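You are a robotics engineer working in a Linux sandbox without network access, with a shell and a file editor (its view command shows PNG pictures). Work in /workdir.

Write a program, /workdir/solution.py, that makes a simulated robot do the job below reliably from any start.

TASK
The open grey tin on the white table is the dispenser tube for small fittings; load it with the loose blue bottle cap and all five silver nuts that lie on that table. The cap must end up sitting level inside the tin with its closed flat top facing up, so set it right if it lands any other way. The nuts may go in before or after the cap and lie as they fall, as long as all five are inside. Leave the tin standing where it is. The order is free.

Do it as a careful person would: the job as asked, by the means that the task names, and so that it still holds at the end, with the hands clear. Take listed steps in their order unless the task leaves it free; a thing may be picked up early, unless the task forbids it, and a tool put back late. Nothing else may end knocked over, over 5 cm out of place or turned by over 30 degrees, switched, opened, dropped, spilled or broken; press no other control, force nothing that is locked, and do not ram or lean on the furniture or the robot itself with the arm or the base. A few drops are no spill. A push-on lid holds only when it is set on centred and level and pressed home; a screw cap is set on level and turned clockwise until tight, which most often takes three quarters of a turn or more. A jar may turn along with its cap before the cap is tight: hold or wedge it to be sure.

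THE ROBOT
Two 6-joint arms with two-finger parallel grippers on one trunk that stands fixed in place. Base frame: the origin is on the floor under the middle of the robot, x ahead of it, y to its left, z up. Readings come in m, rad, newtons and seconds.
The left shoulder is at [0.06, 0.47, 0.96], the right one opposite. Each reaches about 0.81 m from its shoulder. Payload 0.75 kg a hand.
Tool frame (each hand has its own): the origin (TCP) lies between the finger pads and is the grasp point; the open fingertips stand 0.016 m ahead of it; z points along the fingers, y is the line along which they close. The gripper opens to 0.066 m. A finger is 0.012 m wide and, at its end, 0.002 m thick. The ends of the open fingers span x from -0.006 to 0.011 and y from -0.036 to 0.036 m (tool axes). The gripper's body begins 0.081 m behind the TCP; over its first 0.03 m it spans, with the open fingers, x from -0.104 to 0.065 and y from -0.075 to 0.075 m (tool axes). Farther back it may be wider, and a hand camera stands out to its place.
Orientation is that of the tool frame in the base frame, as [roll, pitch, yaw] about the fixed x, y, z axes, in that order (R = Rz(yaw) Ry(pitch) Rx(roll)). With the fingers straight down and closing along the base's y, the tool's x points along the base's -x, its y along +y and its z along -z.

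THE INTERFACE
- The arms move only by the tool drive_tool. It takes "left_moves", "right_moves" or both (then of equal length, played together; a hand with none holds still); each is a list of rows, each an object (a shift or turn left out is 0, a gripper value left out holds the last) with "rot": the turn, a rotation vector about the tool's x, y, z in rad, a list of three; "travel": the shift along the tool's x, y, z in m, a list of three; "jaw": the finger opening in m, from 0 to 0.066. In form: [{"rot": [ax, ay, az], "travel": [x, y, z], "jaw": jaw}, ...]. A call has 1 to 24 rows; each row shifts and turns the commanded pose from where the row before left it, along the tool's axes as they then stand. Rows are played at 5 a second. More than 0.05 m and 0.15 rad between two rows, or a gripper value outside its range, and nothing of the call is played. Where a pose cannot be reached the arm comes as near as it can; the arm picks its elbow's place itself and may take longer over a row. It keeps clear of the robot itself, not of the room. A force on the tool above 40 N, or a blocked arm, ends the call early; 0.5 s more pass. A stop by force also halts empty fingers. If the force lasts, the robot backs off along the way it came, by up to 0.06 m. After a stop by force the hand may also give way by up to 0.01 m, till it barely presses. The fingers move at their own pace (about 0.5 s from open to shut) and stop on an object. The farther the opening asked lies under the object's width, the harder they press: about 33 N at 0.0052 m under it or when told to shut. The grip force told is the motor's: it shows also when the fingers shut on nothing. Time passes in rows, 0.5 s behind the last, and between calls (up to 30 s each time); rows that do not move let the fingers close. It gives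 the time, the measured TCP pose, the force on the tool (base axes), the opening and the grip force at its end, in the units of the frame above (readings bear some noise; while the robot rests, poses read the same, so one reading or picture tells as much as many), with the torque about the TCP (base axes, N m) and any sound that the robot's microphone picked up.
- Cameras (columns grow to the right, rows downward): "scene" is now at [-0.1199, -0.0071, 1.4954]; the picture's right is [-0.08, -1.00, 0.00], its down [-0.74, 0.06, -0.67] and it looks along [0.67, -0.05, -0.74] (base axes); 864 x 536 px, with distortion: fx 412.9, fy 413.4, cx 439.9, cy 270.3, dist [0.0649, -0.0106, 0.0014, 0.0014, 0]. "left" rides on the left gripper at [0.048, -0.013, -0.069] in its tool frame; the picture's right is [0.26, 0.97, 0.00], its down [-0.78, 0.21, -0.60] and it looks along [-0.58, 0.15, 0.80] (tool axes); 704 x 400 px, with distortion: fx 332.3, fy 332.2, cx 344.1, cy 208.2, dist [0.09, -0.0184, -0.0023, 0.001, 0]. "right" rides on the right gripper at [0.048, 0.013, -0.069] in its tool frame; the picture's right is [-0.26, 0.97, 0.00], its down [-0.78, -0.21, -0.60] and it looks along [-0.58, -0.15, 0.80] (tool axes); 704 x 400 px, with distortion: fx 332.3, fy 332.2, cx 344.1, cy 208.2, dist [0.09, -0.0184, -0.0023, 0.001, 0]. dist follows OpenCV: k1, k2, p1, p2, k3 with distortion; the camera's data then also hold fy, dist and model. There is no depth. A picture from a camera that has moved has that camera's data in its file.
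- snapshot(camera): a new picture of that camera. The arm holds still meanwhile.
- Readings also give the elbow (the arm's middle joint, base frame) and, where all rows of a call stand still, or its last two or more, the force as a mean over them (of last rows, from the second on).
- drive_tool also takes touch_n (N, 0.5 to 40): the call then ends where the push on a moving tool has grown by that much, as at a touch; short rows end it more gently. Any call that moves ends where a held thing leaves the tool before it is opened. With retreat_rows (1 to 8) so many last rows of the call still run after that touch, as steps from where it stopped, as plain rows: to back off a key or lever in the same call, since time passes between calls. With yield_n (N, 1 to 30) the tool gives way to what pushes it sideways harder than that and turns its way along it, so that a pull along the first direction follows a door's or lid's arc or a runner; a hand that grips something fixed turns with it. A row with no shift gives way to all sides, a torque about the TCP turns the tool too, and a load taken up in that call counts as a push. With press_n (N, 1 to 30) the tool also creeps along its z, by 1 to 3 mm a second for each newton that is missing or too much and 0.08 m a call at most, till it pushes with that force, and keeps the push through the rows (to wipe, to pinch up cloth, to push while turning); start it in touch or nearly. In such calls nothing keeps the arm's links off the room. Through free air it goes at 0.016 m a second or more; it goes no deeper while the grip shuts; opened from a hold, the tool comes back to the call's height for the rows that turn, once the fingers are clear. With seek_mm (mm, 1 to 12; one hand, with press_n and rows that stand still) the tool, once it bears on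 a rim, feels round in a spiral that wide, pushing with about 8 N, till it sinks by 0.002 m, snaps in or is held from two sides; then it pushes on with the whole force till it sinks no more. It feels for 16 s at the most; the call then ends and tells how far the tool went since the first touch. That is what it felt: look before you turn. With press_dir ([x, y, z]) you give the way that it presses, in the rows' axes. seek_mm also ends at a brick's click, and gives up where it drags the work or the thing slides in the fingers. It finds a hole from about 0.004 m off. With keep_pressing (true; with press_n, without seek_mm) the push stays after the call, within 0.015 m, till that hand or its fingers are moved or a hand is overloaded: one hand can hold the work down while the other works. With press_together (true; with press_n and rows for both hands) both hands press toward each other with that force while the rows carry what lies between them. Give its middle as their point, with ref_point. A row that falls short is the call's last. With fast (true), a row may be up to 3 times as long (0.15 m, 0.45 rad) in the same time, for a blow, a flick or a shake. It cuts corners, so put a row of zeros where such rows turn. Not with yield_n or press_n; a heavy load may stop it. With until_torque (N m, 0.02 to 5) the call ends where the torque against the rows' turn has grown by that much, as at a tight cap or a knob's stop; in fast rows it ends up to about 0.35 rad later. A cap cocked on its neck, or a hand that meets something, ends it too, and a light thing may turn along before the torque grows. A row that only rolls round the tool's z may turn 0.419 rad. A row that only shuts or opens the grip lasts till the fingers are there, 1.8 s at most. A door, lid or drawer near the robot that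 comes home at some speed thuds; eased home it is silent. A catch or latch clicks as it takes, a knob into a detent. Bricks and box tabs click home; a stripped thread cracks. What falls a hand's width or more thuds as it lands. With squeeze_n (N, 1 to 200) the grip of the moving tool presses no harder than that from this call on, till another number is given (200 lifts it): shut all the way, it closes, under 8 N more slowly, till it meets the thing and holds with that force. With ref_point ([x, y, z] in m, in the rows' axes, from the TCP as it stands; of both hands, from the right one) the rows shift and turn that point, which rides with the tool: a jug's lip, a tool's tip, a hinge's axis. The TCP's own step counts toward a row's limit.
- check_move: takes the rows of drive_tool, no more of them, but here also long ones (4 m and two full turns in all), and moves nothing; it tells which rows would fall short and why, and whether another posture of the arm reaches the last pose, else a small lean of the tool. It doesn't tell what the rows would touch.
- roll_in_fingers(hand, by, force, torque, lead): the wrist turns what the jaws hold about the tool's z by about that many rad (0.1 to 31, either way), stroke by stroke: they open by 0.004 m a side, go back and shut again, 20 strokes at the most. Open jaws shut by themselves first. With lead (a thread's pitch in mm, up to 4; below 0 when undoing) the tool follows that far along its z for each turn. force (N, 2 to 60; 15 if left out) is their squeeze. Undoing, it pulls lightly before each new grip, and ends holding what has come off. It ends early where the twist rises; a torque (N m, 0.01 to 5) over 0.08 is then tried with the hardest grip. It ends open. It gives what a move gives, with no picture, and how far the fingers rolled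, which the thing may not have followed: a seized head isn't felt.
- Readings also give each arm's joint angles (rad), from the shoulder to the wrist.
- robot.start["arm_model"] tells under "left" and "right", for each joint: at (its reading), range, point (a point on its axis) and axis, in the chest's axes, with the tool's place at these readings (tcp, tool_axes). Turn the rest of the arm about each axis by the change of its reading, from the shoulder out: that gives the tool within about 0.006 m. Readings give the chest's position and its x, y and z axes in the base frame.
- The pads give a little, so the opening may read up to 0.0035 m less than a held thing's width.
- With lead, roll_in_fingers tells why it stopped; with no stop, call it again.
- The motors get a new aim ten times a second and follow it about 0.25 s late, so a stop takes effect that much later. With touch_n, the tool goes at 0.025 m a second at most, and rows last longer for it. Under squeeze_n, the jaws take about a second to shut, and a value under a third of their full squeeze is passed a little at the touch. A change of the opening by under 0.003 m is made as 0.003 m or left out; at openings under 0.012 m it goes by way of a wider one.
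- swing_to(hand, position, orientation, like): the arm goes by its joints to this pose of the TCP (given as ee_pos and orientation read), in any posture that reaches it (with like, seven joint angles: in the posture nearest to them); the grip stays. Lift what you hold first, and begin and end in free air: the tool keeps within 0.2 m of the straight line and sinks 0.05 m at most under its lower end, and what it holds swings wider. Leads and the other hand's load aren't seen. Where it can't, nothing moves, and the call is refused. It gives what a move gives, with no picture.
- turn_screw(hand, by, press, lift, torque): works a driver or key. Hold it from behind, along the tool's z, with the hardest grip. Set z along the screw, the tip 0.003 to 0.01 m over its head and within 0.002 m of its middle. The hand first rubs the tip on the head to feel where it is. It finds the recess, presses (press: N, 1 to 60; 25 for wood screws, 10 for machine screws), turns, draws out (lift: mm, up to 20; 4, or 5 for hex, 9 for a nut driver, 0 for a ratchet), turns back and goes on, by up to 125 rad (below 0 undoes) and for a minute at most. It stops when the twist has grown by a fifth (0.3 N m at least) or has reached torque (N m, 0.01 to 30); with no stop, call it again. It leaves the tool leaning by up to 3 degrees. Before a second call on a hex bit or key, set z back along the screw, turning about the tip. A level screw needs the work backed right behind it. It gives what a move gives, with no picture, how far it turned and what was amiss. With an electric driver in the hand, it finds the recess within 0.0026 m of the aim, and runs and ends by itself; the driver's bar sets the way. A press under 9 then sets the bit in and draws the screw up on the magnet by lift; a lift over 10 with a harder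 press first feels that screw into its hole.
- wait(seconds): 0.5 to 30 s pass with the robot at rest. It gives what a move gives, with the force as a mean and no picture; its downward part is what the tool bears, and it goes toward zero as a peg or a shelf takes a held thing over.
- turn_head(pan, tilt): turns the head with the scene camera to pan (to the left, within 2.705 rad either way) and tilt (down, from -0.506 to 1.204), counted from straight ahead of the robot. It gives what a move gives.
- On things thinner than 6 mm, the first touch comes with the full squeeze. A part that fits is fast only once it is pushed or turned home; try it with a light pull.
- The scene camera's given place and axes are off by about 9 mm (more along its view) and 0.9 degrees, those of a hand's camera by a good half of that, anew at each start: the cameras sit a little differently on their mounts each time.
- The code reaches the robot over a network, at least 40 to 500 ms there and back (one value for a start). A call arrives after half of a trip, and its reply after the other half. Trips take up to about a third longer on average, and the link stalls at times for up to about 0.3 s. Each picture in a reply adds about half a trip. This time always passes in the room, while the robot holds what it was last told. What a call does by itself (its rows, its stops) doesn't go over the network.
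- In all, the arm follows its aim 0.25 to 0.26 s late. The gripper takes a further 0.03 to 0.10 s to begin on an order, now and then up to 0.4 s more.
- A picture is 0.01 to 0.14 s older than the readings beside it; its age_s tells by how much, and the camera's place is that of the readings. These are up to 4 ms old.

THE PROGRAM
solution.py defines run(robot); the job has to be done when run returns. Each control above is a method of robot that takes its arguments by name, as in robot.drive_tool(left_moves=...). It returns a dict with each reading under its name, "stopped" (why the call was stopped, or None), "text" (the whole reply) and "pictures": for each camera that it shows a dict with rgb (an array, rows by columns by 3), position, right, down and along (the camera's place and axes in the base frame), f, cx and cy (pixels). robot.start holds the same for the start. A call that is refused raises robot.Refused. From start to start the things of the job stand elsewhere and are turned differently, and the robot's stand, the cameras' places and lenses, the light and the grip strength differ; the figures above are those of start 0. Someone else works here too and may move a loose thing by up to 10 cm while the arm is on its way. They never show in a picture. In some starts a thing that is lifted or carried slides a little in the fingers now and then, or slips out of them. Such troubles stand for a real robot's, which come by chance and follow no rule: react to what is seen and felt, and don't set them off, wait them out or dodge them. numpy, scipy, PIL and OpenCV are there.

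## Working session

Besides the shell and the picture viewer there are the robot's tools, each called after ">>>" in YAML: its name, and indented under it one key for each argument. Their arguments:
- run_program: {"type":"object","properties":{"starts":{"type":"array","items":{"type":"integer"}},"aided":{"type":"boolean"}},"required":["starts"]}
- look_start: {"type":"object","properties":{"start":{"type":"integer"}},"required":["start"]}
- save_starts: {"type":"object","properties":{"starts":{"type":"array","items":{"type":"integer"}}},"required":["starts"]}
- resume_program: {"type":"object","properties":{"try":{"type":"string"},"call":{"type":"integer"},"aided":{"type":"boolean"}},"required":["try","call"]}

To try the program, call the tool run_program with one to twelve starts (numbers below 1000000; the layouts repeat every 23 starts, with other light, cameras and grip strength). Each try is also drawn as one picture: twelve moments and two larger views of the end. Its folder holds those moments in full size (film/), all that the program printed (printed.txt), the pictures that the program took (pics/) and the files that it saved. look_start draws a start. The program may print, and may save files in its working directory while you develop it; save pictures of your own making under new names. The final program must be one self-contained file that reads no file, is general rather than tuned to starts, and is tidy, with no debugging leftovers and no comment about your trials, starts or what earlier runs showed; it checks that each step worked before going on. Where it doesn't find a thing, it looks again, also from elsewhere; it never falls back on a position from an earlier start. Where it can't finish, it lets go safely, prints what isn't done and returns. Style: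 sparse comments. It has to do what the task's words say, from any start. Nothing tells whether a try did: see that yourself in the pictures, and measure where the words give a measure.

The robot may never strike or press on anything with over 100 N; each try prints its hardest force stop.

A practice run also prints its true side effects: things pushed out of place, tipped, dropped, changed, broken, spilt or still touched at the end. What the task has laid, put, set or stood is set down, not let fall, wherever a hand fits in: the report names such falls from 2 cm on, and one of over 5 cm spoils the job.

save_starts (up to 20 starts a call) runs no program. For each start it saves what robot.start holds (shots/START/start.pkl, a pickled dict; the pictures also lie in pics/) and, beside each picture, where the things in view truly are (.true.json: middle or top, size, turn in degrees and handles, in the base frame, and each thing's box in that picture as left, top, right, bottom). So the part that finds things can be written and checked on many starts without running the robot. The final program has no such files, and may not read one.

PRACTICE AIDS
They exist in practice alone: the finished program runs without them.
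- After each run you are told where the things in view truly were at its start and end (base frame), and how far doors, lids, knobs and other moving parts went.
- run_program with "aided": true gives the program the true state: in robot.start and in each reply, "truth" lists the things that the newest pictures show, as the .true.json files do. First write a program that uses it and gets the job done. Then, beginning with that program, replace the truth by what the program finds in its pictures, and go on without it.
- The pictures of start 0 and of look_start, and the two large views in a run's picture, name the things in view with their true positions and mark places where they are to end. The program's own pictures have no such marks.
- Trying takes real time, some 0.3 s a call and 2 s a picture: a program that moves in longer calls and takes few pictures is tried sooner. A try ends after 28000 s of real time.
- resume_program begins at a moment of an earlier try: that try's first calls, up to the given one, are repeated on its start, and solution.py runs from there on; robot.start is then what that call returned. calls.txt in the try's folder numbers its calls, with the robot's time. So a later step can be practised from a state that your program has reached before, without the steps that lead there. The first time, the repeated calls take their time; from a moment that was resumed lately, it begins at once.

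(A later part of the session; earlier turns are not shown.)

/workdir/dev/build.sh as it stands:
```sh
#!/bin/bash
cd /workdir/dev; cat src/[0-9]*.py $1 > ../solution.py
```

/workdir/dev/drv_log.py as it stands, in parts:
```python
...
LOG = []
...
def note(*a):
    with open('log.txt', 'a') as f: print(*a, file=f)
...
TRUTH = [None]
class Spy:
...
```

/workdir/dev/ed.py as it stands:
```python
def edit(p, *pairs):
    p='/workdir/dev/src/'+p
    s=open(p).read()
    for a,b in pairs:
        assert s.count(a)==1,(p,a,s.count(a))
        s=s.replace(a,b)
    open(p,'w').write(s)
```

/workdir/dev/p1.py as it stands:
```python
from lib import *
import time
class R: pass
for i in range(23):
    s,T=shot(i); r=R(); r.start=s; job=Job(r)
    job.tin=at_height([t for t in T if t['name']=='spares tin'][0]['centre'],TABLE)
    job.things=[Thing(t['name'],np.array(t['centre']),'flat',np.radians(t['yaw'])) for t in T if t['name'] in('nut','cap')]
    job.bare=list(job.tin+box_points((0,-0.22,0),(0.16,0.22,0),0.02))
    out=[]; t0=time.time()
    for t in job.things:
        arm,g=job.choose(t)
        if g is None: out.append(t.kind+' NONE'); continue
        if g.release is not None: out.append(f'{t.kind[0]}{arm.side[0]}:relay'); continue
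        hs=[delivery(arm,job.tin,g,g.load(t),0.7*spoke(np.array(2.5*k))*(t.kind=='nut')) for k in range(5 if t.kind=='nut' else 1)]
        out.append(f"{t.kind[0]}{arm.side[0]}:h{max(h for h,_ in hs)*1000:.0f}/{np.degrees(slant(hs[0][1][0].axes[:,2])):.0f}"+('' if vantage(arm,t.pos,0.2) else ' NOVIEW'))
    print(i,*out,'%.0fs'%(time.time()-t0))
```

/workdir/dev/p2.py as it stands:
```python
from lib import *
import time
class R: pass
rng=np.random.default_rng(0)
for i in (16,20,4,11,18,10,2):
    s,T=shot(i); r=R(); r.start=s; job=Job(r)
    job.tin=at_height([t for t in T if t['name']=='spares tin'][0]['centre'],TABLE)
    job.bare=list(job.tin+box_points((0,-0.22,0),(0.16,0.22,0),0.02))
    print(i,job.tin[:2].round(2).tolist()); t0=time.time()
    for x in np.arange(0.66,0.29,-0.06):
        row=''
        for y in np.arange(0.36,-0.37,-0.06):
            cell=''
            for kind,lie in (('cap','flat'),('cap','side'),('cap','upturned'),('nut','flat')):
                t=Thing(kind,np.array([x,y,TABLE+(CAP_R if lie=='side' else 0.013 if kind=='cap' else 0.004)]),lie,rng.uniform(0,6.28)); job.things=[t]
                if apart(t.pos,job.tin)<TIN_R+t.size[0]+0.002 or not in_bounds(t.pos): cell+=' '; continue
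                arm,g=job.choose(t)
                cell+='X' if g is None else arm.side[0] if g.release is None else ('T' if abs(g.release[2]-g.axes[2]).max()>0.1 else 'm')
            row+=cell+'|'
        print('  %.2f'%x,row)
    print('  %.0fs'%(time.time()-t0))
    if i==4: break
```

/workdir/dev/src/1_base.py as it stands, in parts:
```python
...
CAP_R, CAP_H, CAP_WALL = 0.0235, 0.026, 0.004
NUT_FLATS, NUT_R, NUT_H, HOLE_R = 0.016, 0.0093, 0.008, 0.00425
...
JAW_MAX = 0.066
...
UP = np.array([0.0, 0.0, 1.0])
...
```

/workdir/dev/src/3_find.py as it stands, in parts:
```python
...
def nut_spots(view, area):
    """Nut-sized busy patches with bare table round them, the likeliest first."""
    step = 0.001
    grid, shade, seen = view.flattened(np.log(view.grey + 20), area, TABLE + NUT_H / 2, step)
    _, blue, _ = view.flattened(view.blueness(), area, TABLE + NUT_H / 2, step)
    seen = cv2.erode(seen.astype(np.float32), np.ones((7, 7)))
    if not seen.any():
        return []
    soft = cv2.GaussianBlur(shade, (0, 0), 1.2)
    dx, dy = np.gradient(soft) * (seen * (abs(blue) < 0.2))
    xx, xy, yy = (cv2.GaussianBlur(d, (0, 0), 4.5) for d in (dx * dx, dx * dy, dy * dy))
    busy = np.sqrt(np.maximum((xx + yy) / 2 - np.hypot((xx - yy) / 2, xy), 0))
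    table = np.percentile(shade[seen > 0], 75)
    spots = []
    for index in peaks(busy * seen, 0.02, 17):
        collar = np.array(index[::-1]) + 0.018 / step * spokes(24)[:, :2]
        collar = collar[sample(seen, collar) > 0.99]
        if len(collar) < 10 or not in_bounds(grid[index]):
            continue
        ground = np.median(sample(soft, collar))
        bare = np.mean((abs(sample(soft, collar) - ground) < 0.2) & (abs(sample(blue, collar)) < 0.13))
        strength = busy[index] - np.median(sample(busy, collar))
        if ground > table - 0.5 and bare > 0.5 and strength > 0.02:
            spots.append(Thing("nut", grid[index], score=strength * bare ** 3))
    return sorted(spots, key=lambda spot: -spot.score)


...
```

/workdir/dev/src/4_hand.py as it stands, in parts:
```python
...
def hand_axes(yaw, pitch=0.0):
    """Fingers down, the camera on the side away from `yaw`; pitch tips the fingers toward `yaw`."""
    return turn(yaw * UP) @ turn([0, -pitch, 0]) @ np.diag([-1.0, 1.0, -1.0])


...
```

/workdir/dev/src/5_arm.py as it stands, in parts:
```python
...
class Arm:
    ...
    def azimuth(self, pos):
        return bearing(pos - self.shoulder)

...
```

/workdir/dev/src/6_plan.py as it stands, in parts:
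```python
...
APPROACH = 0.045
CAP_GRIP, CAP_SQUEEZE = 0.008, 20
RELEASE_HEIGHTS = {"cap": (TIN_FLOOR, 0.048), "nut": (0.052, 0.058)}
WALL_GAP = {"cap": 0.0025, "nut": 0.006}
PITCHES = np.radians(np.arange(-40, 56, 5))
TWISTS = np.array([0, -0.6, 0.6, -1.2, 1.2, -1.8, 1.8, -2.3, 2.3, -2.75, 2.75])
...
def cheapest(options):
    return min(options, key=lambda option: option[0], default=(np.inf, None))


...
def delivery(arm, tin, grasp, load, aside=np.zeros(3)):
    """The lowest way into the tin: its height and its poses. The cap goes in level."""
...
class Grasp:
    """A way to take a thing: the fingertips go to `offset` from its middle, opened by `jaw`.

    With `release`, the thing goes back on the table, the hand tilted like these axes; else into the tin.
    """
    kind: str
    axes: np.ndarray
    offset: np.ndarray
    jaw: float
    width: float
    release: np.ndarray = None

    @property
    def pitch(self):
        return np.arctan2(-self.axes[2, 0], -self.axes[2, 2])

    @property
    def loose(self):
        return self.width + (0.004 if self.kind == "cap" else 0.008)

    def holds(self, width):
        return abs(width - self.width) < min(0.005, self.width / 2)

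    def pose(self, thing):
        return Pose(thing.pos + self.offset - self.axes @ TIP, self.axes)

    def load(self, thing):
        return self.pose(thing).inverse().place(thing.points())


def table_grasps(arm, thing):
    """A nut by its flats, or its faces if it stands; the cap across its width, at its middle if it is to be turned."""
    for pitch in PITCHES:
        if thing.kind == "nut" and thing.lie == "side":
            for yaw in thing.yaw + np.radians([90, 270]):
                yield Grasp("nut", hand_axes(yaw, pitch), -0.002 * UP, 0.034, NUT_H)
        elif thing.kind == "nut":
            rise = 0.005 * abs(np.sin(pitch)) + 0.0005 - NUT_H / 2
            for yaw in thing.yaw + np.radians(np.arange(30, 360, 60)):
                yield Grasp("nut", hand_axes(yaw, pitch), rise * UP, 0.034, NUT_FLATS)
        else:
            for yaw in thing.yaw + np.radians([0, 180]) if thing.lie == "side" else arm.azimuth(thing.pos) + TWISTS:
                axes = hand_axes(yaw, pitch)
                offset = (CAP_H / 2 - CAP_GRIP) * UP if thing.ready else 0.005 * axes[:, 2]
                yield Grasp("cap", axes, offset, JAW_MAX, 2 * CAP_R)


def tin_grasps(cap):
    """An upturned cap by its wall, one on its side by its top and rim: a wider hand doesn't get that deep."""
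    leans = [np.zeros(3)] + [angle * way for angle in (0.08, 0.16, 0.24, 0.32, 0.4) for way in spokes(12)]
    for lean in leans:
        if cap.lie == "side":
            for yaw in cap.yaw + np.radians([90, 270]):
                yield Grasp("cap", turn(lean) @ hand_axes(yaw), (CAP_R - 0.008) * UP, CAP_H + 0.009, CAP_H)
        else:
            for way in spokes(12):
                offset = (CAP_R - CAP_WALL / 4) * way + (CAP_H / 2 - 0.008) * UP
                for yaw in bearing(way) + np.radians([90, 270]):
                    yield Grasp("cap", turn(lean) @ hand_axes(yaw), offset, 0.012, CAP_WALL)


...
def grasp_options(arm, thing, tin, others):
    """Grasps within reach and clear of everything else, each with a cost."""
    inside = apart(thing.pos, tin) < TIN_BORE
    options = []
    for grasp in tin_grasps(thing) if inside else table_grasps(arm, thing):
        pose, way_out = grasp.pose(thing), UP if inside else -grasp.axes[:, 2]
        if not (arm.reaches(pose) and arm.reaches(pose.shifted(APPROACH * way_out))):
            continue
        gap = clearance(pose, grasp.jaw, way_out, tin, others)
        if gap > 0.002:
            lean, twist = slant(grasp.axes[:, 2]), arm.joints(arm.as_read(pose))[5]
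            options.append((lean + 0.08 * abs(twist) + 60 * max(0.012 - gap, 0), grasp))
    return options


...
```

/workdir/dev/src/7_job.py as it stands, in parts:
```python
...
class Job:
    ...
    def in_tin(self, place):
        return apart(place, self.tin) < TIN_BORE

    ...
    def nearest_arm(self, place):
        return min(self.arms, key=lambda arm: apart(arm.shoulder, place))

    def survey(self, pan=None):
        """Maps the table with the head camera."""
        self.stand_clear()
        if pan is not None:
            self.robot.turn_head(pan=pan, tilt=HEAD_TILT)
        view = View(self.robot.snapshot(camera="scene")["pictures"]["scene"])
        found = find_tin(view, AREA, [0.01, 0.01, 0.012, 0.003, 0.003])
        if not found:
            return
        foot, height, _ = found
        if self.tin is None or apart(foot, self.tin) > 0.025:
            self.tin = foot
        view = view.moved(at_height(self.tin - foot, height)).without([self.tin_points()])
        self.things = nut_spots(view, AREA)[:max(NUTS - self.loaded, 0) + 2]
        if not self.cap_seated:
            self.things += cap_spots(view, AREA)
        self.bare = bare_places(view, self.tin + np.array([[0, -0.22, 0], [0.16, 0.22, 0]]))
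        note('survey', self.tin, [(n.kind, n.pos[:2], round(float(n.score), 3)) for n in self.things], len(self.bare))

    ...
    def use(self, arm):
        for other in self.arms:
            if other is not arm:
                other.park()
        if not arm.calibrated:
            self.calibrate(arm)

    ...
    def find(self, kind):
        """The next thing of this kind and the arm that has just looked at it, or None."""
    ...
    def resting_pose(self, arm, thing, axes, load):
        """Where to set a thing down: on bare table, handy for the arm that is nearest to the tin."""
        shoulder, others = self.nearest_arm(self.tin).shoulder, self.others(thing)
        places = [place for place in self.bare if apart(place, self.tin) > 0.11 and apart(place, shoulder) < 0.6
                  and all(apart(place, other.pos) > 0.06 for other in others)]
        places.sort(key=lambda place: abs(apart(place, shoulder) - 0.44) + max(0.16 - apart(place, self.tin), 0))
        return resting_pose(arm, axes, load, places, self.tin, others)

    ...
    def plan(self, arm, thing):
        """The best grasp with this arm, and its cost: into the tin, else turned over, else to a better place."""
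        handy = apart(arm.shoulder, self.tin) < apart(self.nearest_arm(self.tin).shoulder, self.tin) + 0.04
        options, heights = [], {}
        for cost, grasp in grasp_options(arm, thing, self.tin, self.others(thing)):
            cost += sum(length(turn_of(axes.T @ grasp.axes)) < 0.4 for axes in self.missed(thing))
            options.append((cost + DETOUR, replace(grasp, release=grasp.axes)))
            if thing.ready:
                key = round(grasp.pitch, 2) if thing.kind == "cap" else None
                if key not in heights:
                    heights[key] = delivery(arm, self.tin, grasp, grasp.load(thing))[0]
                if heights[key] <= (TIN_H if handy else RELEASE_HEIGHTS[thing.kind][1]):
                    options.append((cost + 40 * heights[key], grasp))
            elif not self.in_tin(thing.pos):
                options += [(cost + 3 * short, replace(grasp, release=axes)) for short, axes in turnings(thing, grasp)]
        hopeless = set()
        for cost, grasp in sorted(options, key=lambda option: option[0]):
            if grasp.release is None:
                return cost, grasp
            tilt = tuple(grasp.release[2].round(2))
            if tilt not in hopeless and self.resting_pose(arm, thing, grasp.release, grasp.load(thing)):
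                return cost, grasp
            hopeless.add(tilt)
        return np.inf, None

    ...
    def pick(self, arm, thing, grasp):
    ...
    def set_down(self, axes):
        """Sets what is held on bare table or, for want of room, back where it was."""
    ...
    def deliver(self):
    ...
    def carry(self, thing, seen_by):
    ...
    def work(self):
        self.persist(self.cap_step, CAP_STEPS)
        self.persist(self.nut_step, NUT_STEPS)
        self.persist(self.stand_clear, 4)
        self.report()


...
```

```bash
cd /workdir/dev; python - <<'EOF'
from ed import edit
p='src/6_plan.py'; s=open(p).read()
a=s.index('def table_grasps('); b=s.index('def tin_grasps(')
s=s[:a]+'''def nut_grasps(nut):
    """A nut by its flats, askew if need be, or by its faces if it stands."""
    for pitch in PITCHES:
        if nut.lie == "side":
            for yaw in nut.yaw + np.radians([90, 270]):
                yield Grasp("nut", hand_axes(yaw, pitch), -0.002 * UP, NUT_JAW, NUT_H)
        else:
            rise = 0.005 * abs(np.sin(pitch)) + 0.0005 - NUT_H / 2
            for degrees in range(10, 360, 20):
                axes = hand_axes(nut.yaw + np.radians(degrees), pitch)
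                yield Grasp("nut", axes, rise * UP, NUT_JAW, NUT_FLATS, penalty=float(degrees % 60 != 30))


def cap_grasps(arm, cap):
    """The cap across its width: near its top to go into the tin, at its middle to be turned. Else by its ends."""
    for pitch in PITCHES:
        for yaw in cap.yaw + np.radians([0, 180]) if cap.rolls else arm.azimuth(cap.pos) + TWISTS:
            axes = hand_axes(yaw, pitch)
            offset = (CAP_H / 2 - CAP_GRIP) * UP if cap.ready else 0.005 * axes[:, 2]
            yield Grasp("cap", axes, offset, JAW_MAX, 2 * CAP_R)
            if cap.rolls:
                axes = hand_axes(yaw + np.pi / 2, pitch)
                yield Grasp("cap", axes, (CAP_GRIP - CAP_R) * axes[:, 2], 2 * CAP_H, CAP_H, penalty=2.0)


'''+s[b:]
open(p,'w').write(s)
edit('6_plan.py',('    release: np.ndarray = None\n','    penalty: float = 0.0\n    release: np.ndarray = None\n'),
 ('CAP_GRIP, CAP_SQUEEZE = 0.008, 20\n','CAP_GRIP, CAP_SQUEEZE = 0.008, 20\nNUT_JAW = 0.034\n'),
 ('''    for grasp in tin_grasps(thing) if inside else table_grasps(arm, thing):
''','''    for grasp in nut_grasps(thing) if thing.kind == "nut" else tin_grasps(thing) if inside else cap_grasps(arm, thing):
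'''),
 ('options.append((lean + 0.08','options.append((grasp.penalty + lean + 0.08'),
 ('(CAP_R - 0.008) * UP, CAP_H + 0.009','(CAP_R - CAP_GRIP) * UP, CAP_H + 0.009'),
 ('(CAP_H / 2 - 0.008) * UP\n','(CAP_H / 2 - CAP_GRIP) * UP\n'))
edit('7_job.py',('''        """Where to set a thing down: on bare table, handy for the arm that is nearest to the tin."""
        shoulder, others = self.nearest_arm(self.tin).shoulder, self.others(thing)
''','''        """Where to set a thing down: on bare table, handy for the arm that is to go on with it."""
        shoulder, others = (self.nearest_arm(self.tin) if thing.ready else arm).shoulder, self.others(thing)
'''),
 ('elif not self.in_tin(thing.pos):\n                options +=','elif grasp.width > CAP_H:\n                options +='),
 ('[[0, -0.22, 0], [0.16, 0.22, 0]]','[[0, -0.3, 0], [0.16, 0.3, 0]]'))
EOF
sed -i 's/(0,-0.22,0),(0.16,0.22,0)/(0,-0.3,0),(0.16,0.3,0)/' p1.py p2.py; timeout 560 python p2.py
```

```text
16 [0.52, 0.0]
  0.66     |    |    |lmTl|XXXX|XXXX|XXXX|rXXX|rXTr|rmTr|rmTr|rmTr|rmTr|
  0.60 lmTl|lmTl|lmTl|lmTl|lmTl|lXTl|XXXX|rXTr|rTTr|rTTr|rmTr|rmTr|rmTr|
  0.54 lTTl|lTTl|lmTl|lmTl|lTTl|   l|    |   r|rTTr|rTTr|rmTr|rTTr|rTTr|
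  0.48 lmTl|lTTl|lTTl|lTTl|lTTl|   l|    |rmTr|rTTr|rmTr|rTTr|rTTr|rTTr|
  0.42 lTTl|lTTl|lTTl|lTTl|lTTl|lTTl|lmTr|lTTr|lmTr|rTTr|rTTr|rTTr|rTTr|
  0.36 lTTl|lTTl|lTTl|lTTl|rTTl|lTTl|lTTl|rmTr|lTTr|rTTr|rTTr|rTTr|rTTr|
  0.30 lmTl|lTTl|lTTl|lTTl|rTTl|lTTl|lTTl|rTTr|lTTr|lTTr|rTTr|rTTr|rmTr|
  29s
20 [0.46, -0.04]
  0.66     |    |    |XXTX|XmTX|XXXX|XXXX|XmXX|rmTr|rmTr|rmTr|rTTr|rTTr|
  0.60 XXTl|lmTl|lTTl|lmTl|lmTl|lTTl|XXXl|rXTr|rmTr|rmTr|rTTr|rmTr|rTTr|
  0.54 lmTl|lmTl|lTTl|lTTl|lmTl|lmTl|lXTl|XXXr|rmTr|rTTr|rmTr|rTTr|rTTr|
  0.48 lTTl|lTTl|lTTl|lTTl|lTTl|lTTl|    |    |rmTr|rmTr|rTTr|rTTr|rTTr|
  0.42 lTTl|lTTl|lTTl|lTTl|lTTl|lTTl|   l|    |rTTr|rTTr|rTTr|rTTr|rTTr|
  0.36 lTTl|lTTl|lTTl|lTTl|rTTl|rTTl|rTTr|rmTr|rTTr|rTTr|rTTr|rTTr|rTTr|
  0.30 lTTl|lTTl|lTTl|lTTl|rTTl|rTTl|rmTr|rTTr|rTTr|rTTr|rTTr|rmTr|rTTr|
  35s
4 [0.36, -0.11]
  0.66     |    |    |mXTX|mmTX|XXXX|XXXX|rmXr|rmTr|rmTr|rmTr|rmTr|rmTr|
  0.60 mmTl|lmTl|lmTl|lmTl|lTTl|lmTl|rmTl|rTTr|rmTr|rmTr|rTTr|rmTr|rTTr|
  0.54 lmTl|lTTl|lTTl|lmTl|lmTl|lTTl|rTTl|rTTr|rmTr|rTTr|rmTr|rmTr|rTTr|
  0.48 lTTl|lTTl|lTTl|lTTl|lTTl|lTTl|rTTl|rTTl|rTTr|rmTr|rTTr|rTTr|rTTr|
  0.42 lTTl|lTTl|lTTl|lTTl|lTTl|rmTl|rmTl|lXTl|   r|rTTr|rTTr|rTTr|rTTr|
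  0.36 lTTl|lTTl|lTTl|lTTl|rTTl|rTTl|rTTl|    |    |   r|rTTr|rTTr|rTTr|
  0.30 lTTl|lTTl|lTTl|lTTl|rTTl|rTTl|rmTr|rTTr|   r|rmTr|rTTr|rTTr|rTTr|
  50s
```

```bash
cd /workdir/dev; cat > drv_c.py <<'EOF'

def sabotage(job):
    def force(thing, arm, grasp):
        job.use(arm); job.pick(arm, thing, grasp)
        job.deliver() if grasp.release is None else job.set_down(grasp.release)
    def get():
        cap, arm = job.find('cap'); note('EXP sees', cap.lie, job.in_tin(cap.pos), [(t['tilt'], t['centre']) for t in TRUTH[0] if t['name'] == 'cap'], cap.pos); return cap, arm
    cap, arm = get(); cap.lie = 'upturned'; job.carry(cap, arm)
    for _ in range(4):
        cap, arm = get()
        if not cap.rolls: break
        cap.yaw += np.pi; job.carry(cap, arm)
    cap.lie = 'flat'; job.carry(cap, arm)
    for _ in range(6):
        cap, arm = get()
        if cap.rolls and not job.in_tin(cap.pos): break
        job.carry(cap, arm)
    opts = [(c + 2 * abs(g.pitch), g) for c, g in grasp_options(arm, cap, job.tin, job.others(cap)) if delivery(arm, job.tin, g, g.load(cap))[1]]
    if opts: force(cap, arm, cheapest(opts)[1])
    job.cap_seated = True; job.things = []; n = 0
    for k in range(4):
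        nut, arm = job.find('nut')
        g = cheapest([(c + 5 * abs(g.pitch + 0.55), g) for c, g in grasp_options(arm, nut, job.tin, job.others(nut))])[1]
        if g.pitch < -0.3:
            g.release = hand_axes(0.0, np.radians(52)); force(nut, arm, g); job.given_up.append(job.things[-1].pos); n += 1
            if n == 2: break
        else: job.given_up.append(nut.pos)
    job.cap_seated = False; job.things = []; job.given_up = []; job.misses = []
def run(robot):
    job = Job(Spy(robot))
    try:
        try: sabotage(job)
        except Exception: note(traceback.format_exc())
        note('EXP ======== real work'); job.work()
    finally: pickle.dump(LOG, open('log.pkl', 'wb'))
EOF
./build.sh "drv_log.py drv_c.py"
```

```text
(no output)
```

>>> run_program:
  starts: [147,148,150]
  aided: true

```text
start 147: the program ran to its end; ended at 491 s after 272 calls; force stops 0; side effects: none; picture: runs/014_start147/film.png
truly, at the start (base frame, m): cap middle [0.44, 0.121, 0.933], turned -90.0 degrees; tin top [0.345, 0.001, 0.924], turned -132.0 degrees; nut middle [0.32, 0.094, 0.924], turned -152.0 degrees; spares tin middle [0.345, 0.001, 0.96], turned -132.0 degrees; nut middle [0.48, -0.171, 0.924], turned -3.0 degrees; nut middle [0.359, -0.116, 0.924], turned -113.0 degrees; nut middle [0.497, 0.164, 0.924], turned -117.0 degrees; nut middle [0.401, -0.261, 0.924], turned 77.0 degrees; square adapter plate middle [0.573, -0.417, 0.929], turned -92.0 degrees
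truly, at the end (base frame, m): cap middle [0.352, -0.016, 0.937], turned 155.0 degrees; tin top [0.345, 0.001, 0.924], turned -133.0 degrees; nut middle [0.328, 0.012, 0.928], turned -108.0 degrees; spares tin middle [0.345, 0.001, 0.96], turned -133.0 degrees; nut middle [0.34, 0.0, 0.954], turned -1.0 degrees; nut middle [0.352, -0.006, 0.933], turned 131.0 degrees; square adapter plate middle [0.573, -0.417, 0.929], turned -92.0 degrees
truly, parts that move: front dock contact block slides from 0 (shut) to 3 (open) mm: -0 at the start, -0 to -0 on the way, -0 at the end; corner dock lock pin slides from 0 (shut) to 26 (open) mm: 0 at the start, 0 to 0 on the way, 0 at the end; corner dock contact block slides from 0 (shut) to 3 (open) mm: 2 at the start, 2 to 2 on the way, 2 at the end
Giving up on the cap at [ 0.352 -0.024].
The cap sits top up in the tin, and all the nuts are in.

start 148: the program ran to its end; ended at 3835 s after 2422 calls; force stops 0; side effects: tin was pushed out of place; bottle/cap is still touched; tin is still touched; picture: runs/014_start148/film.png
truly, at the start (base frame, m): cap middle [0.44, 0.039, 0.933], turned -90.0 degrees; tin top [0.4, -0.128, 0.924], turned -40.0 degrees; nut middle [0.362, -0.018, 0.924], turned 100.0 degrees; spares tin middle [0.4, -0.128, 0.96], turned -40.0 degrees; nut middle [0.305, -0.16, 0.924], turned -11.0 degrees; nut middle [0.352, -0.235, 0.924], turned 152.0 degrees; nut middle [0.293, 0.0, 0.924], turned -172.0 degrees; nut middle [0.335, -0.282, 0.924], turned 112.0 degrees
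truly, at the end (base frame, m): cap middle [0.305, -0.462, 1.143], turned -7.0 degrees; tin top [0.297, -0.456, 1.131], turned -131.0 degrees; nut middle [0.362, -0.018, 0.924], turned 100.0 degrees; spares tin middle [0.297, -0.464, 1.166], turned -131.0 degrees; nut middle [0.305, -0.16, 0.924], turned -11.0 degrees; nut middle [0.352, -0.235, 0.924], turned 152.0 degrees; nut middle [0.293, 0.0, 0.924], turned -172.0 degrees; nut middle [0.335, -0.282, 0.924], turned 112.0 degrees; square adapter plate middle [0.573, -0.498, 0.929], turned -92.0 degrees; front dock contact block middle [0.56, -0.74, 0.984], slid to -0.0 (shut 0.0, open 0.003)
truly, parts that move: front dock contact block slides from 0 (shut) to 3 (open) mm: -0 at the start, -0 to -0 on the way, -0 at the end; corner dock lock pin slides from 0 (shut) to 26 (open) mm: 0 at the start, 0 to 0 on the way, 0 at the end; corner dock contact block slides from 0 (shut) to 3 (open) mm: 2 at the start, 2 to 2 on the way, 2 at the end; front dock lock pin slides from 0 (shut) to 26 (open) mm: 0 at the start, 0 to 0 on the way, 0 at the end
esn't show both the fingertips and the tin.
Trying again: the left hand camera doesn't show both the fingertips and the tin.
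Trying again: the left hand camera doesn't show both the fingertips and the tin.
Trying again: the left hand camera doesn't show both the fingertips and the tin.
Trying again: the left hand camera doesn't show both the fingertips and the tin.
Trying again: the left hand camera doesn't show both the fingertips and the tin.
Trying again: the left hand camera doesn't show both the fingertips and the tin.
Trying again: the left hand camera doesn't show both the fingertips and the tin.
Trying again: the left hand camera doesn't show both the fingertips and the tin.
Trying again: the left hand camera doesn't show both the fingertips and the tin.
Trying again: the left hand camera doesn't show both the fingertips and the tin.
Trying again: the left hand camera doesn't show both the fingertips and the tin.
Trying again: the left hand camera doesn't show both the fingertips and the tin.
Trying again: the left hand camera doesn't show both the fingertips and the tin.
Trying again: the left hand camera doesn't show both the fingertips and the tin.
Trying again: the left hand camera doesn't show both the fingertips and the tin.
Trying again: the left hand camera doesn't show both the fingertips and the tin.
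Trying again: the left hand camera doesn't show both the fingertips and the tin.
Trying again: the left hand camera doesn't show both the fingertips and the tin.
Trying again: the left hand camera doesn't show both the fingertips and the tin.
Trying again: the left hand camera doesn't show both the fingertips and the tin.
Trying again: the left hand camera doesn't show both the fingertips and the tin.
Trying again: the left hand camera doesn't show both the fingertips and the tin.
Trying again: the left hand camera doesn't show both the fingertips and the tin.
Trying again: the left hand camera doesn't show both the fingertips and the tin.
Trying again: the left hand camera doesn't show both the fingertips and the tin.
Trying again: the left hand camera doesn't show both the fingertips and the tin.
Trying again: the left hand camera doesn't show both the fingertips and the tin.
Trying again: the left hand camera doesn't show both the fingertips and the tin.
Trying again: the left hand camera doesn't show both the fingertips and the tin.
Not done: the cap was not seen sitting top up in the tin.
Not done: 5 of the nuts did not go into the tin.

start 150: the program ran to its end; ended at 430 s after 307 calls; force stops 0; side effects: none; picture: runs/014_start150/film.png
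truly, at the start (base frame, m): cap middle [0.44, 0.096, 0.933], turned -90.0 degrees; nut middle [0.381, 0.093, 0.924], turned 176.0 degrees; spares tin middle [0.399, -0.03, 0.96], turned 173.0 degrees; nut middle [0.474, -0.281, 0.924], turned -39.0 degrees; nut middle [0.353, -0.131, 0.924], turned 90.0 degrees; nut middle [0.312, 0.274, 0.924], turned 33.0 degrees; nut middle [0.347, -0.313, 0.924], turned 77.0 degrees
truly, at the end (base frame, m): cap middle [0.411, -0.049, 0.937], turned -72.0 degrees; nut middle [0.407, -0.055, 0.937], turned -118.0 degrees; spares tin middle [0.401, -0.031, 0.96], turned 173.0 degrees; nut middle [0.422, -0.017, 0.928], turned -95.0 degrees; nut middle [0.41, -0.037, 0.937], turned -1.0 degrees; nut middle [0.407, -0.016, 0.932], turned 135.0 degrees; square adapter plate middle [0.573, -0.441, 0.929], turned -92.0 degrees; front dock contact block middle [0.56, -0.69, 0.984], slid to -0.0 (shut 0.0, open 0.003); front dock lock pin middle [0.542, -0.78, 0.985], slid to 0.0 (shut 0.0, open 0.026)
truly, parts that move: front dock contact block slides from 0 (shut) to 3 (open) mm: -0 at the start, -0 to -0 on the way, -0 at the end; front dock lock pin slides from 0 (shut) to 26 (open) mm: 0 at the start, 0 to 0 on the way, 0 at the end; corner dock lock pin slides from 0 (shut) to 26 (open) mm: 0 at the start, 0 to 0 on the way, 0 at the end; corner dock contact block slides from 0 (shut) to 3 (open) mm: 2 at the start, 2 to 2 on the way, 2 at the end
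Giving up on the cap at [ 0.421 -0.044].
Not done: the cap was not seen sitting top up in the tin.
```

```bash
cd /workdir/runs; for d in 014*; do echo $d; cat $d/log.txt | sed 's/array//g; s/([ ]*\[/[/g; s/\])/]/g; s/np.float32//' | grep "EXP\| pick\|TROUB\|in tin\|stopped\|File\|Error\|FAILED" | cut -c1-150; done
```

```text
014_start147
EXP sees flat False [(0, [0.44, 0.121, 0.933]] [0.434 0.114 0.933]
 pick left cap upturned [0.434 0.114 0.933] pitch -35 to table
EXP sees side False [(90, [0.437, 0.269, 0.944]] [0.431 0.259 0.944]
 pick left cap side [0.431 0.259 0.944] pitch -25 to table
EXP sees upturned False [(180, [0.448, 0.28, 0.933]] [0.44  0.271 0.933]
 pick left cap flat [0.44  0.271 0.933] pitch 15 into tin
    in tin flat 0.82 [(0.2232976)]
EXP sees upturned True [(180, [0.346, -0.006, 0.937]] [ 0.345 -0.01   0.937]
 pick right cap upturned [ 0.345 -0.01   0.937] pitch -0 to table
EXP sees upturned False [(180, [0.468, -0.303, 0.933]] [ 0.472 -0.306  0.933]
 pick right cap upturned [ 0.472 -0.306  0.933] pitch -35 to table
EXP sees side False [(90, [0.466, -0.284, 0.944]] [ 0.472 -0.284  0.944]
  File "solution.py", line 1518, in run
  File "solution.py", line 1511, in sabotage
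  File "solution.py", line 1490, in force
  File "solution.py", line 1317, in pick
  File "solution.py", line 1290, in refine
EXP ======== real work
    in tin flat 0.71 [(0.17084646)]
 pick right nut flat [ 0.403 -0.264  0.924] pitch -0 into tin
 pick left nut flat [0.398 0.105 0.924] pitch -0 into tin
 pick left nut flat [0.49  0.152 0.924] pitch 5 into tin
 pick right nut flat [ 0.453 -0.283  0.924] pitch -0 into tin
 pick right nut flat [ 0.485 -0.173  0.924] pitch -0 into tin
014_start148
EXP sees flat False [(0, [0.44, 0.039, 0.933]] [0.438 0.046 0.933]
 pick right cap upturned [0.438 0.046 0.933] pitch 50 to table
EXP sees side False [(90, [0.462, -0.288, 0.944]] [ 0.461 -0.281  0.944]
 pick right cap side [ 0.461 -0.281  0.944] pitch -10 to table
EXP sees upturned False [(180, [0.455, -0.289, 0.933]] [ 0.453 -0.283  0.933]
 pick right cap flat [ 0.453 -0.283  0.933] pitch -0 into tin
    in tin flat 0.78 [(0.30113232)]
EXP sees upturned True [(180, [0.397, -0.132, 0.937]] [ 0.393 -0.126  0.937]
 pick right cap upturned [ 0.393 -0.126  0.937] pitch 0 to table
  File "solution.py", line 1518, in run
  File "solution.py", line 1503, in sabotage
  File "solution.py", line 1373, in carry
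  File "solution.py", line 1324, in pick
EXP ======== real work
  ALIGN FAILED
  ALIGN FAILED
  ALIGN FAILED
  ALIGN FAILED
  ALIGN FAILED
  ALIGN FAILED
  ALIGN FAILED
  ALIGN FAILED
  ALIGN FAILED
  ALIGN FAILED
  ALIGN FAILED
  ALIGN FAILED
  ALIGN FAILED
  ALIGN FAILED
  ALIGN FAILED
TROUBLE the left hand camera doesn't show both the fingertips and the tin
  ALIGN FAILED
  ALIGN FAILED
  ALIGN FAILED
  ALIGN FAILED
  ALIGN FAILED
  ALIGN FAILED
  ALIGN FAILED
  ALIGN FAILED
  ALIGN FAILED
  ALIGN FAILED
  ALIGN FAILED
TROUBLE the left hand camera doesn't show both the fingertips and the tin
  ALIGN FAILED
  ALIGN FAILED
  ALIGN FAILED
  ALIGN FAILED
  ALIGN FAILED
  ALIGN FAILED
  ALIGN FAILED
  ALIGN FAILED
  ALIGN FAILED
  ALIGN FAILED
  ALIGN FAILED
TROUBLE the left hand camera doesn't show both the fingertips and the tin
  ALIGN FAILED
  ALIGN FAILED
  ALIGN FAILED
  ALIGN FAILED
  ALIGN FAILED
  ALIGN FAILED
  ALIGN FAILED
  ALIGN FAILED
  ALIGN FAILED
  ALIGN FAILED
  ALIGN FAILED
TROUBLE the left hand camera doesn't show both the fingertips and the tin
  ALIGN FAILED
  ALIGN FAILED
  ALIGN FAILED
  ALIGN FAILED
  ALIGN FAILED
  ALIGN FAILED
  ALIGN FAILED
  ALIGN FAILED
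  ALIGN FAILED
  ALIGN FAILED
  ALIGN FAILED
TROUBLE the left hand camera doesn't show both the fingertips and the tin
  ALIGN FAILED
  ALIGN FAILED
  ALIGN FAILED
  ALIGN FAILED
  ALIGN FAILED
  ALIGN FAILED
  ALIGN FAILED
  ALIGN FAILED
  ALIGN FAILED
  ALIGN FAILED
  ALIGN FAILED
TROUBLE the left hand camera doesn't show both the fingertips and the tin
  ALIGN FAILED
  ALIGN FAILED
  ALIGN FAILED
  ALIGN FAILED
  ALIGN FAILED
  ALIGN FAILED
  ALIGN FAILED
  ALIGN FAILED
  ALIGN FAILED
  ALIGN FAILED
  ALIGN FAILED
TROUBLE the left hand camera doesn't show both the fingertips and the tin
  ALIGN FAILED
  ALIGN FAILED
  ALIGN FAILED
  ALIGN FAILED
  ALIGN FAILED
  ALIGN FAILED
  ALIGN FAILED
  ALIGN FAILED
  ALIGN FAILED
  ALIGN FAILED
  ALIGN FAILED
TROUBLE the left hand camera doesn't show both the fingertips and the tin
  ALIGN FAILED
  ALIGN FAILED
  ALIGN FAILED
  ALIGN FAILED
  ALIGN FAILED
  ALIGN FAILED
  ALIGN FAILED
  ALIGN FAILED
  ALIGN FAILED
  ALIGN FAILED
  ALIGN FAILED
TROUBLE the left hand camera doesn't show both the fingertips and the tin
  ALIGN FAILED
  ALIGN FAILED
  ALIGN FAILED
  ALIGN FAILED
  ALIGN FAILED
  ALIGN FAILED
  ALIGN FAILED
  ALIGN FAILED
  ALIGN FAILED
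  ALIGN FAILED
  ALIGN FAILED
TROUBLE the left hand camera doesn't show both the fingertips and the tin
  ALIGN FAILED
  ALIGN FAILED
  ALIGN FAILED
  ALIGN FAILED
  ALIGN FAILED
  ALIGN FAILED
  ALIGN FAILED
  ALIGN FAILED
  ALIGN FAILED
  ALIGN FAILED
  ALIGN FAILED
TROUBLE the left hand camera doesn't show both the fingertips and the tin
  ALIGN FAILED
  ALIGN FAILED
  ALIGN FAILED
  ALIGN FAILED
  ALIGN FAILED
  ALIGN FAILED
  ALIGN FAILED
  ALIGN FAILED
  ALIGN FAILED
  ALIGN FAILED
  ALIGN FAILED
TROUBLE the left hand camera doesn't show both the fingertips and the tin
  ALIGN FAILED
  ALIGN FAILED
  ALIGN FAILED
  ALIGN FAILED
  ALIGN FAILED
  ALIGN FAILED
  ALIGN FAILED
  ALIGN FAILED
  ALIGN FAILED
  ALIGN FAILED
  ALIGN FAILED
TROUBLE the left hand camera doesn't show both the fingertips and the tin
  ALIGN FAILED
  ALIGN FAILED
  ALIGN FAILED
  ALIGN FAILED
  ALIGN FAILED
  ALIGN FAILED
  ALIGN FAILED
  ALIGN FAILED
  ALIGN FAILED
  ALIGN FAILED
  ALIGN FAILED
TROUBLE the left hand camera doesn't show both the fingertips and the tin
  ALIGN FAILED
  ALIGN FAILED
  ALIGN FAILED
  ALIGN FAILED
  ALIGN FAILED
  ALIGN FAILED
  ALIGN FAILED
TROUBLE the left hand camera doesn't show both the fingertips and the tin
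  ALIGN FAILED
  ALIGN FAILED
  ALIGN FAILED
  ALIGN FAILED
  ALIGN FAILED
  ALIGN FAILED
  ALIGN FAILED
TROUBLE the left hand camera doesn't show both the fingertips and the tin
  ALIGN FAILED
  ALIGN FAILED
  ALIGN FAILED
  ALIGN FAILED
  ALIGN FAILED
  ALIGN FAILED
  ALIGN FAILED
TROUBLE the left hand camera doesn't show both the fingertips and the tin
  ALIGN FAILED
  ALIGN FAILED
  ALIGN FAILED
  ALIGN FAILED
  ALIGN FAILED
  ALIGN FAILED
  ALIGN FAILED
TROUBLE the left hand camera doesn't show both the fingertips and the tin
  ALIGN FAILED
  ALIGN FAILED
  ALIGN FAILED
  ALIGN FAILED
  ALIGN FAILED
  ALIGN FAILED
  ALIGN FAILED
TROUBLE the left hand camera doesn't show both the fingertips and the tin
  ALIGN FAILED
  ALIGN FAILED
  ALIGN FAILED
  ALIGN FAILED
  ALIGN FAILED
  ALIGN FAILED
  ALIGN FAILED
TROUBLE the left hand camera doesn't show both the fingertips and the tin
  ALIGN FAILED
  ALIGN FAILED
  ALIGN FAILED
  ALIGN FAILED
  ALIGN FAILED
  ALIGN FAILED
  ALIGN FAILED
TROUBLE the left hand camera doesn't show both the fingertips and the tin
  ALIGN FAILED
  ALIGN FAILED
  ALIGN FAILED
  ALIGN FAILED
  ALIGN FAILED
  ALIGN FAILED
  ALIGN FAILED
TROUBLE the left hand camera doesn't show both the fingertips and the tin
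  ALIGN FAILED
  ALIGN FAILED
  ALIGN FAILED
  ALIGN FAILED
  ALIGN FAILED
  ALIGN FAILED
  ALIGN FAILED
TROUBLE the left hand camera doesn't show both the fingertips and the tin
  ALIGN FAILED
  ALIGN FAILED
  ALIGN FAILED
  ALIGN FAILED
  ALIGN FAILED
  ALIGN FAILED
  ALIGN FAILED
TROUBLE the left hand camera doesn't show both the fingertips and the tin
  ALIGN FAILED
  ALIGN FAILED
  ALIGN FAILED
  ALIGN FAILED
  ALIGN FAILED
  ALIGN FAILED
  ALIGN FAILED
TROUBLE the left hand camera doesn't show both the fingertips and the tin
  ALIGN FAILED
  ALIGN FAILED
  ALIGN FAILED
  ALIGN FAILED
  ALIGN FAILED
  ALIGN FAILED
  ALIGN FAILED
TROUBLE the left hand camera doesn't show both the fingertips and the tin
  ALIGN FAILED
  ALIGN FAILED
  ALIGN FAILED
  ALIGN FAILED
  ALIGN FAILED
  ALIGN FAILED
  ALIGN FAILED
TROUBLE the left hand camera doesn't show both the fingertips and the tin
  ALIGN FAILED
  ALIGN FAILED
  ALIGN FAILED
  ALIGN FAILED
  ALIGN FAILED
  ALIGN FAILED
  ALIGN FAILED
TROUBLE the left hand camera doesn't show both the fingertips and the tin
  ALIGN FAILED
  ALIGN FAILED
  ALIGN FAILED
  ALIGN FAILED
  ALIGN FAILED
  ALIGN FAILED
  ALIGN FAILED
TROUBLE the left hand camera doesn't show both the fingertips and the tin
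TROUBLE the left hand camera doesn't show both the fingertips and the tin
TROUBLE the left hand camera doesn't show both the fingertips and the tin
  ALIGN FAILED
TROUBLE the left hand camera doesn't show both the fingertips and the tin
TROUBLE the left hand camera doesn't show both the fingertips and the tin
TROUBLE the left hand camera doesn't show both the fingertips and the tin
TROUBLE the left hand camera doesn't show both the fingertips and the tin
TROUBLE the left hand camera doesn't show both the fingertips and the tin
TROUBLE the left hand camera doesn't show both the fingertips and the tin
TROUBLE the left hand camera doesn't show both the fingertips and the tin
014_start150
EXP sees flat False [(0, [0.44, 0.096, 0.933]] [0.45  0.099 0.933]
 pick left cap upturned [0.45  0.099 0.933] pitch -35 to table
EXP sees side False [(90, [0.422, 0.235, 0.944]] [0.433 0.236 0.944]
 pick left cap side [0.433 0.236 0.944] pitch -25 to table
EXP sees upturned False [(180, [0.417, 0.232, 0.933]] [0.426 0.234 0.933]
 pick left cap flat [0.426 0.234 0.933] pitch 25 into tin
    in tin flat 0.69 [(0.110884786)]
EXP sees upturned True [(180, [0.413, -0.048, 0.937]] [ 0.421 -0.044  0.937]
    in tin flat 0.70 [(0.13218808)]
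  File "solution.py", line 1518, in run
  File "solution.py", line 1501, in sabotage
  File "solution.py", line 1493, in get
    cap, arm = job.find('cap'); note('EXP sees', cap.lie, job.in_tin(cap.pos), [(t['tilt'], t['centre'] for t in TRUTH[0] if t['name'] == 'cap'], cap.
TypeError: cannot unpack non-iterable NoneType object
EXP ======== real work
    in tin flat 0.67 [(0.16695166)]
 pick right nut flat [ 0.369 -0.136  0.924] pitch -0 into tin
 pick right nut flat [ 0.359 -0.32   0.924] pitch -0 into tin
 pick left nut flat [0.396 0.1   0.924] pitch -0 into tin
 pick left nut flat [0.326 0.281 0.924] pitch -0 into tin
 pick right nut flat [ 0.482 -0.283  0.924] pitch -0 into tin
```

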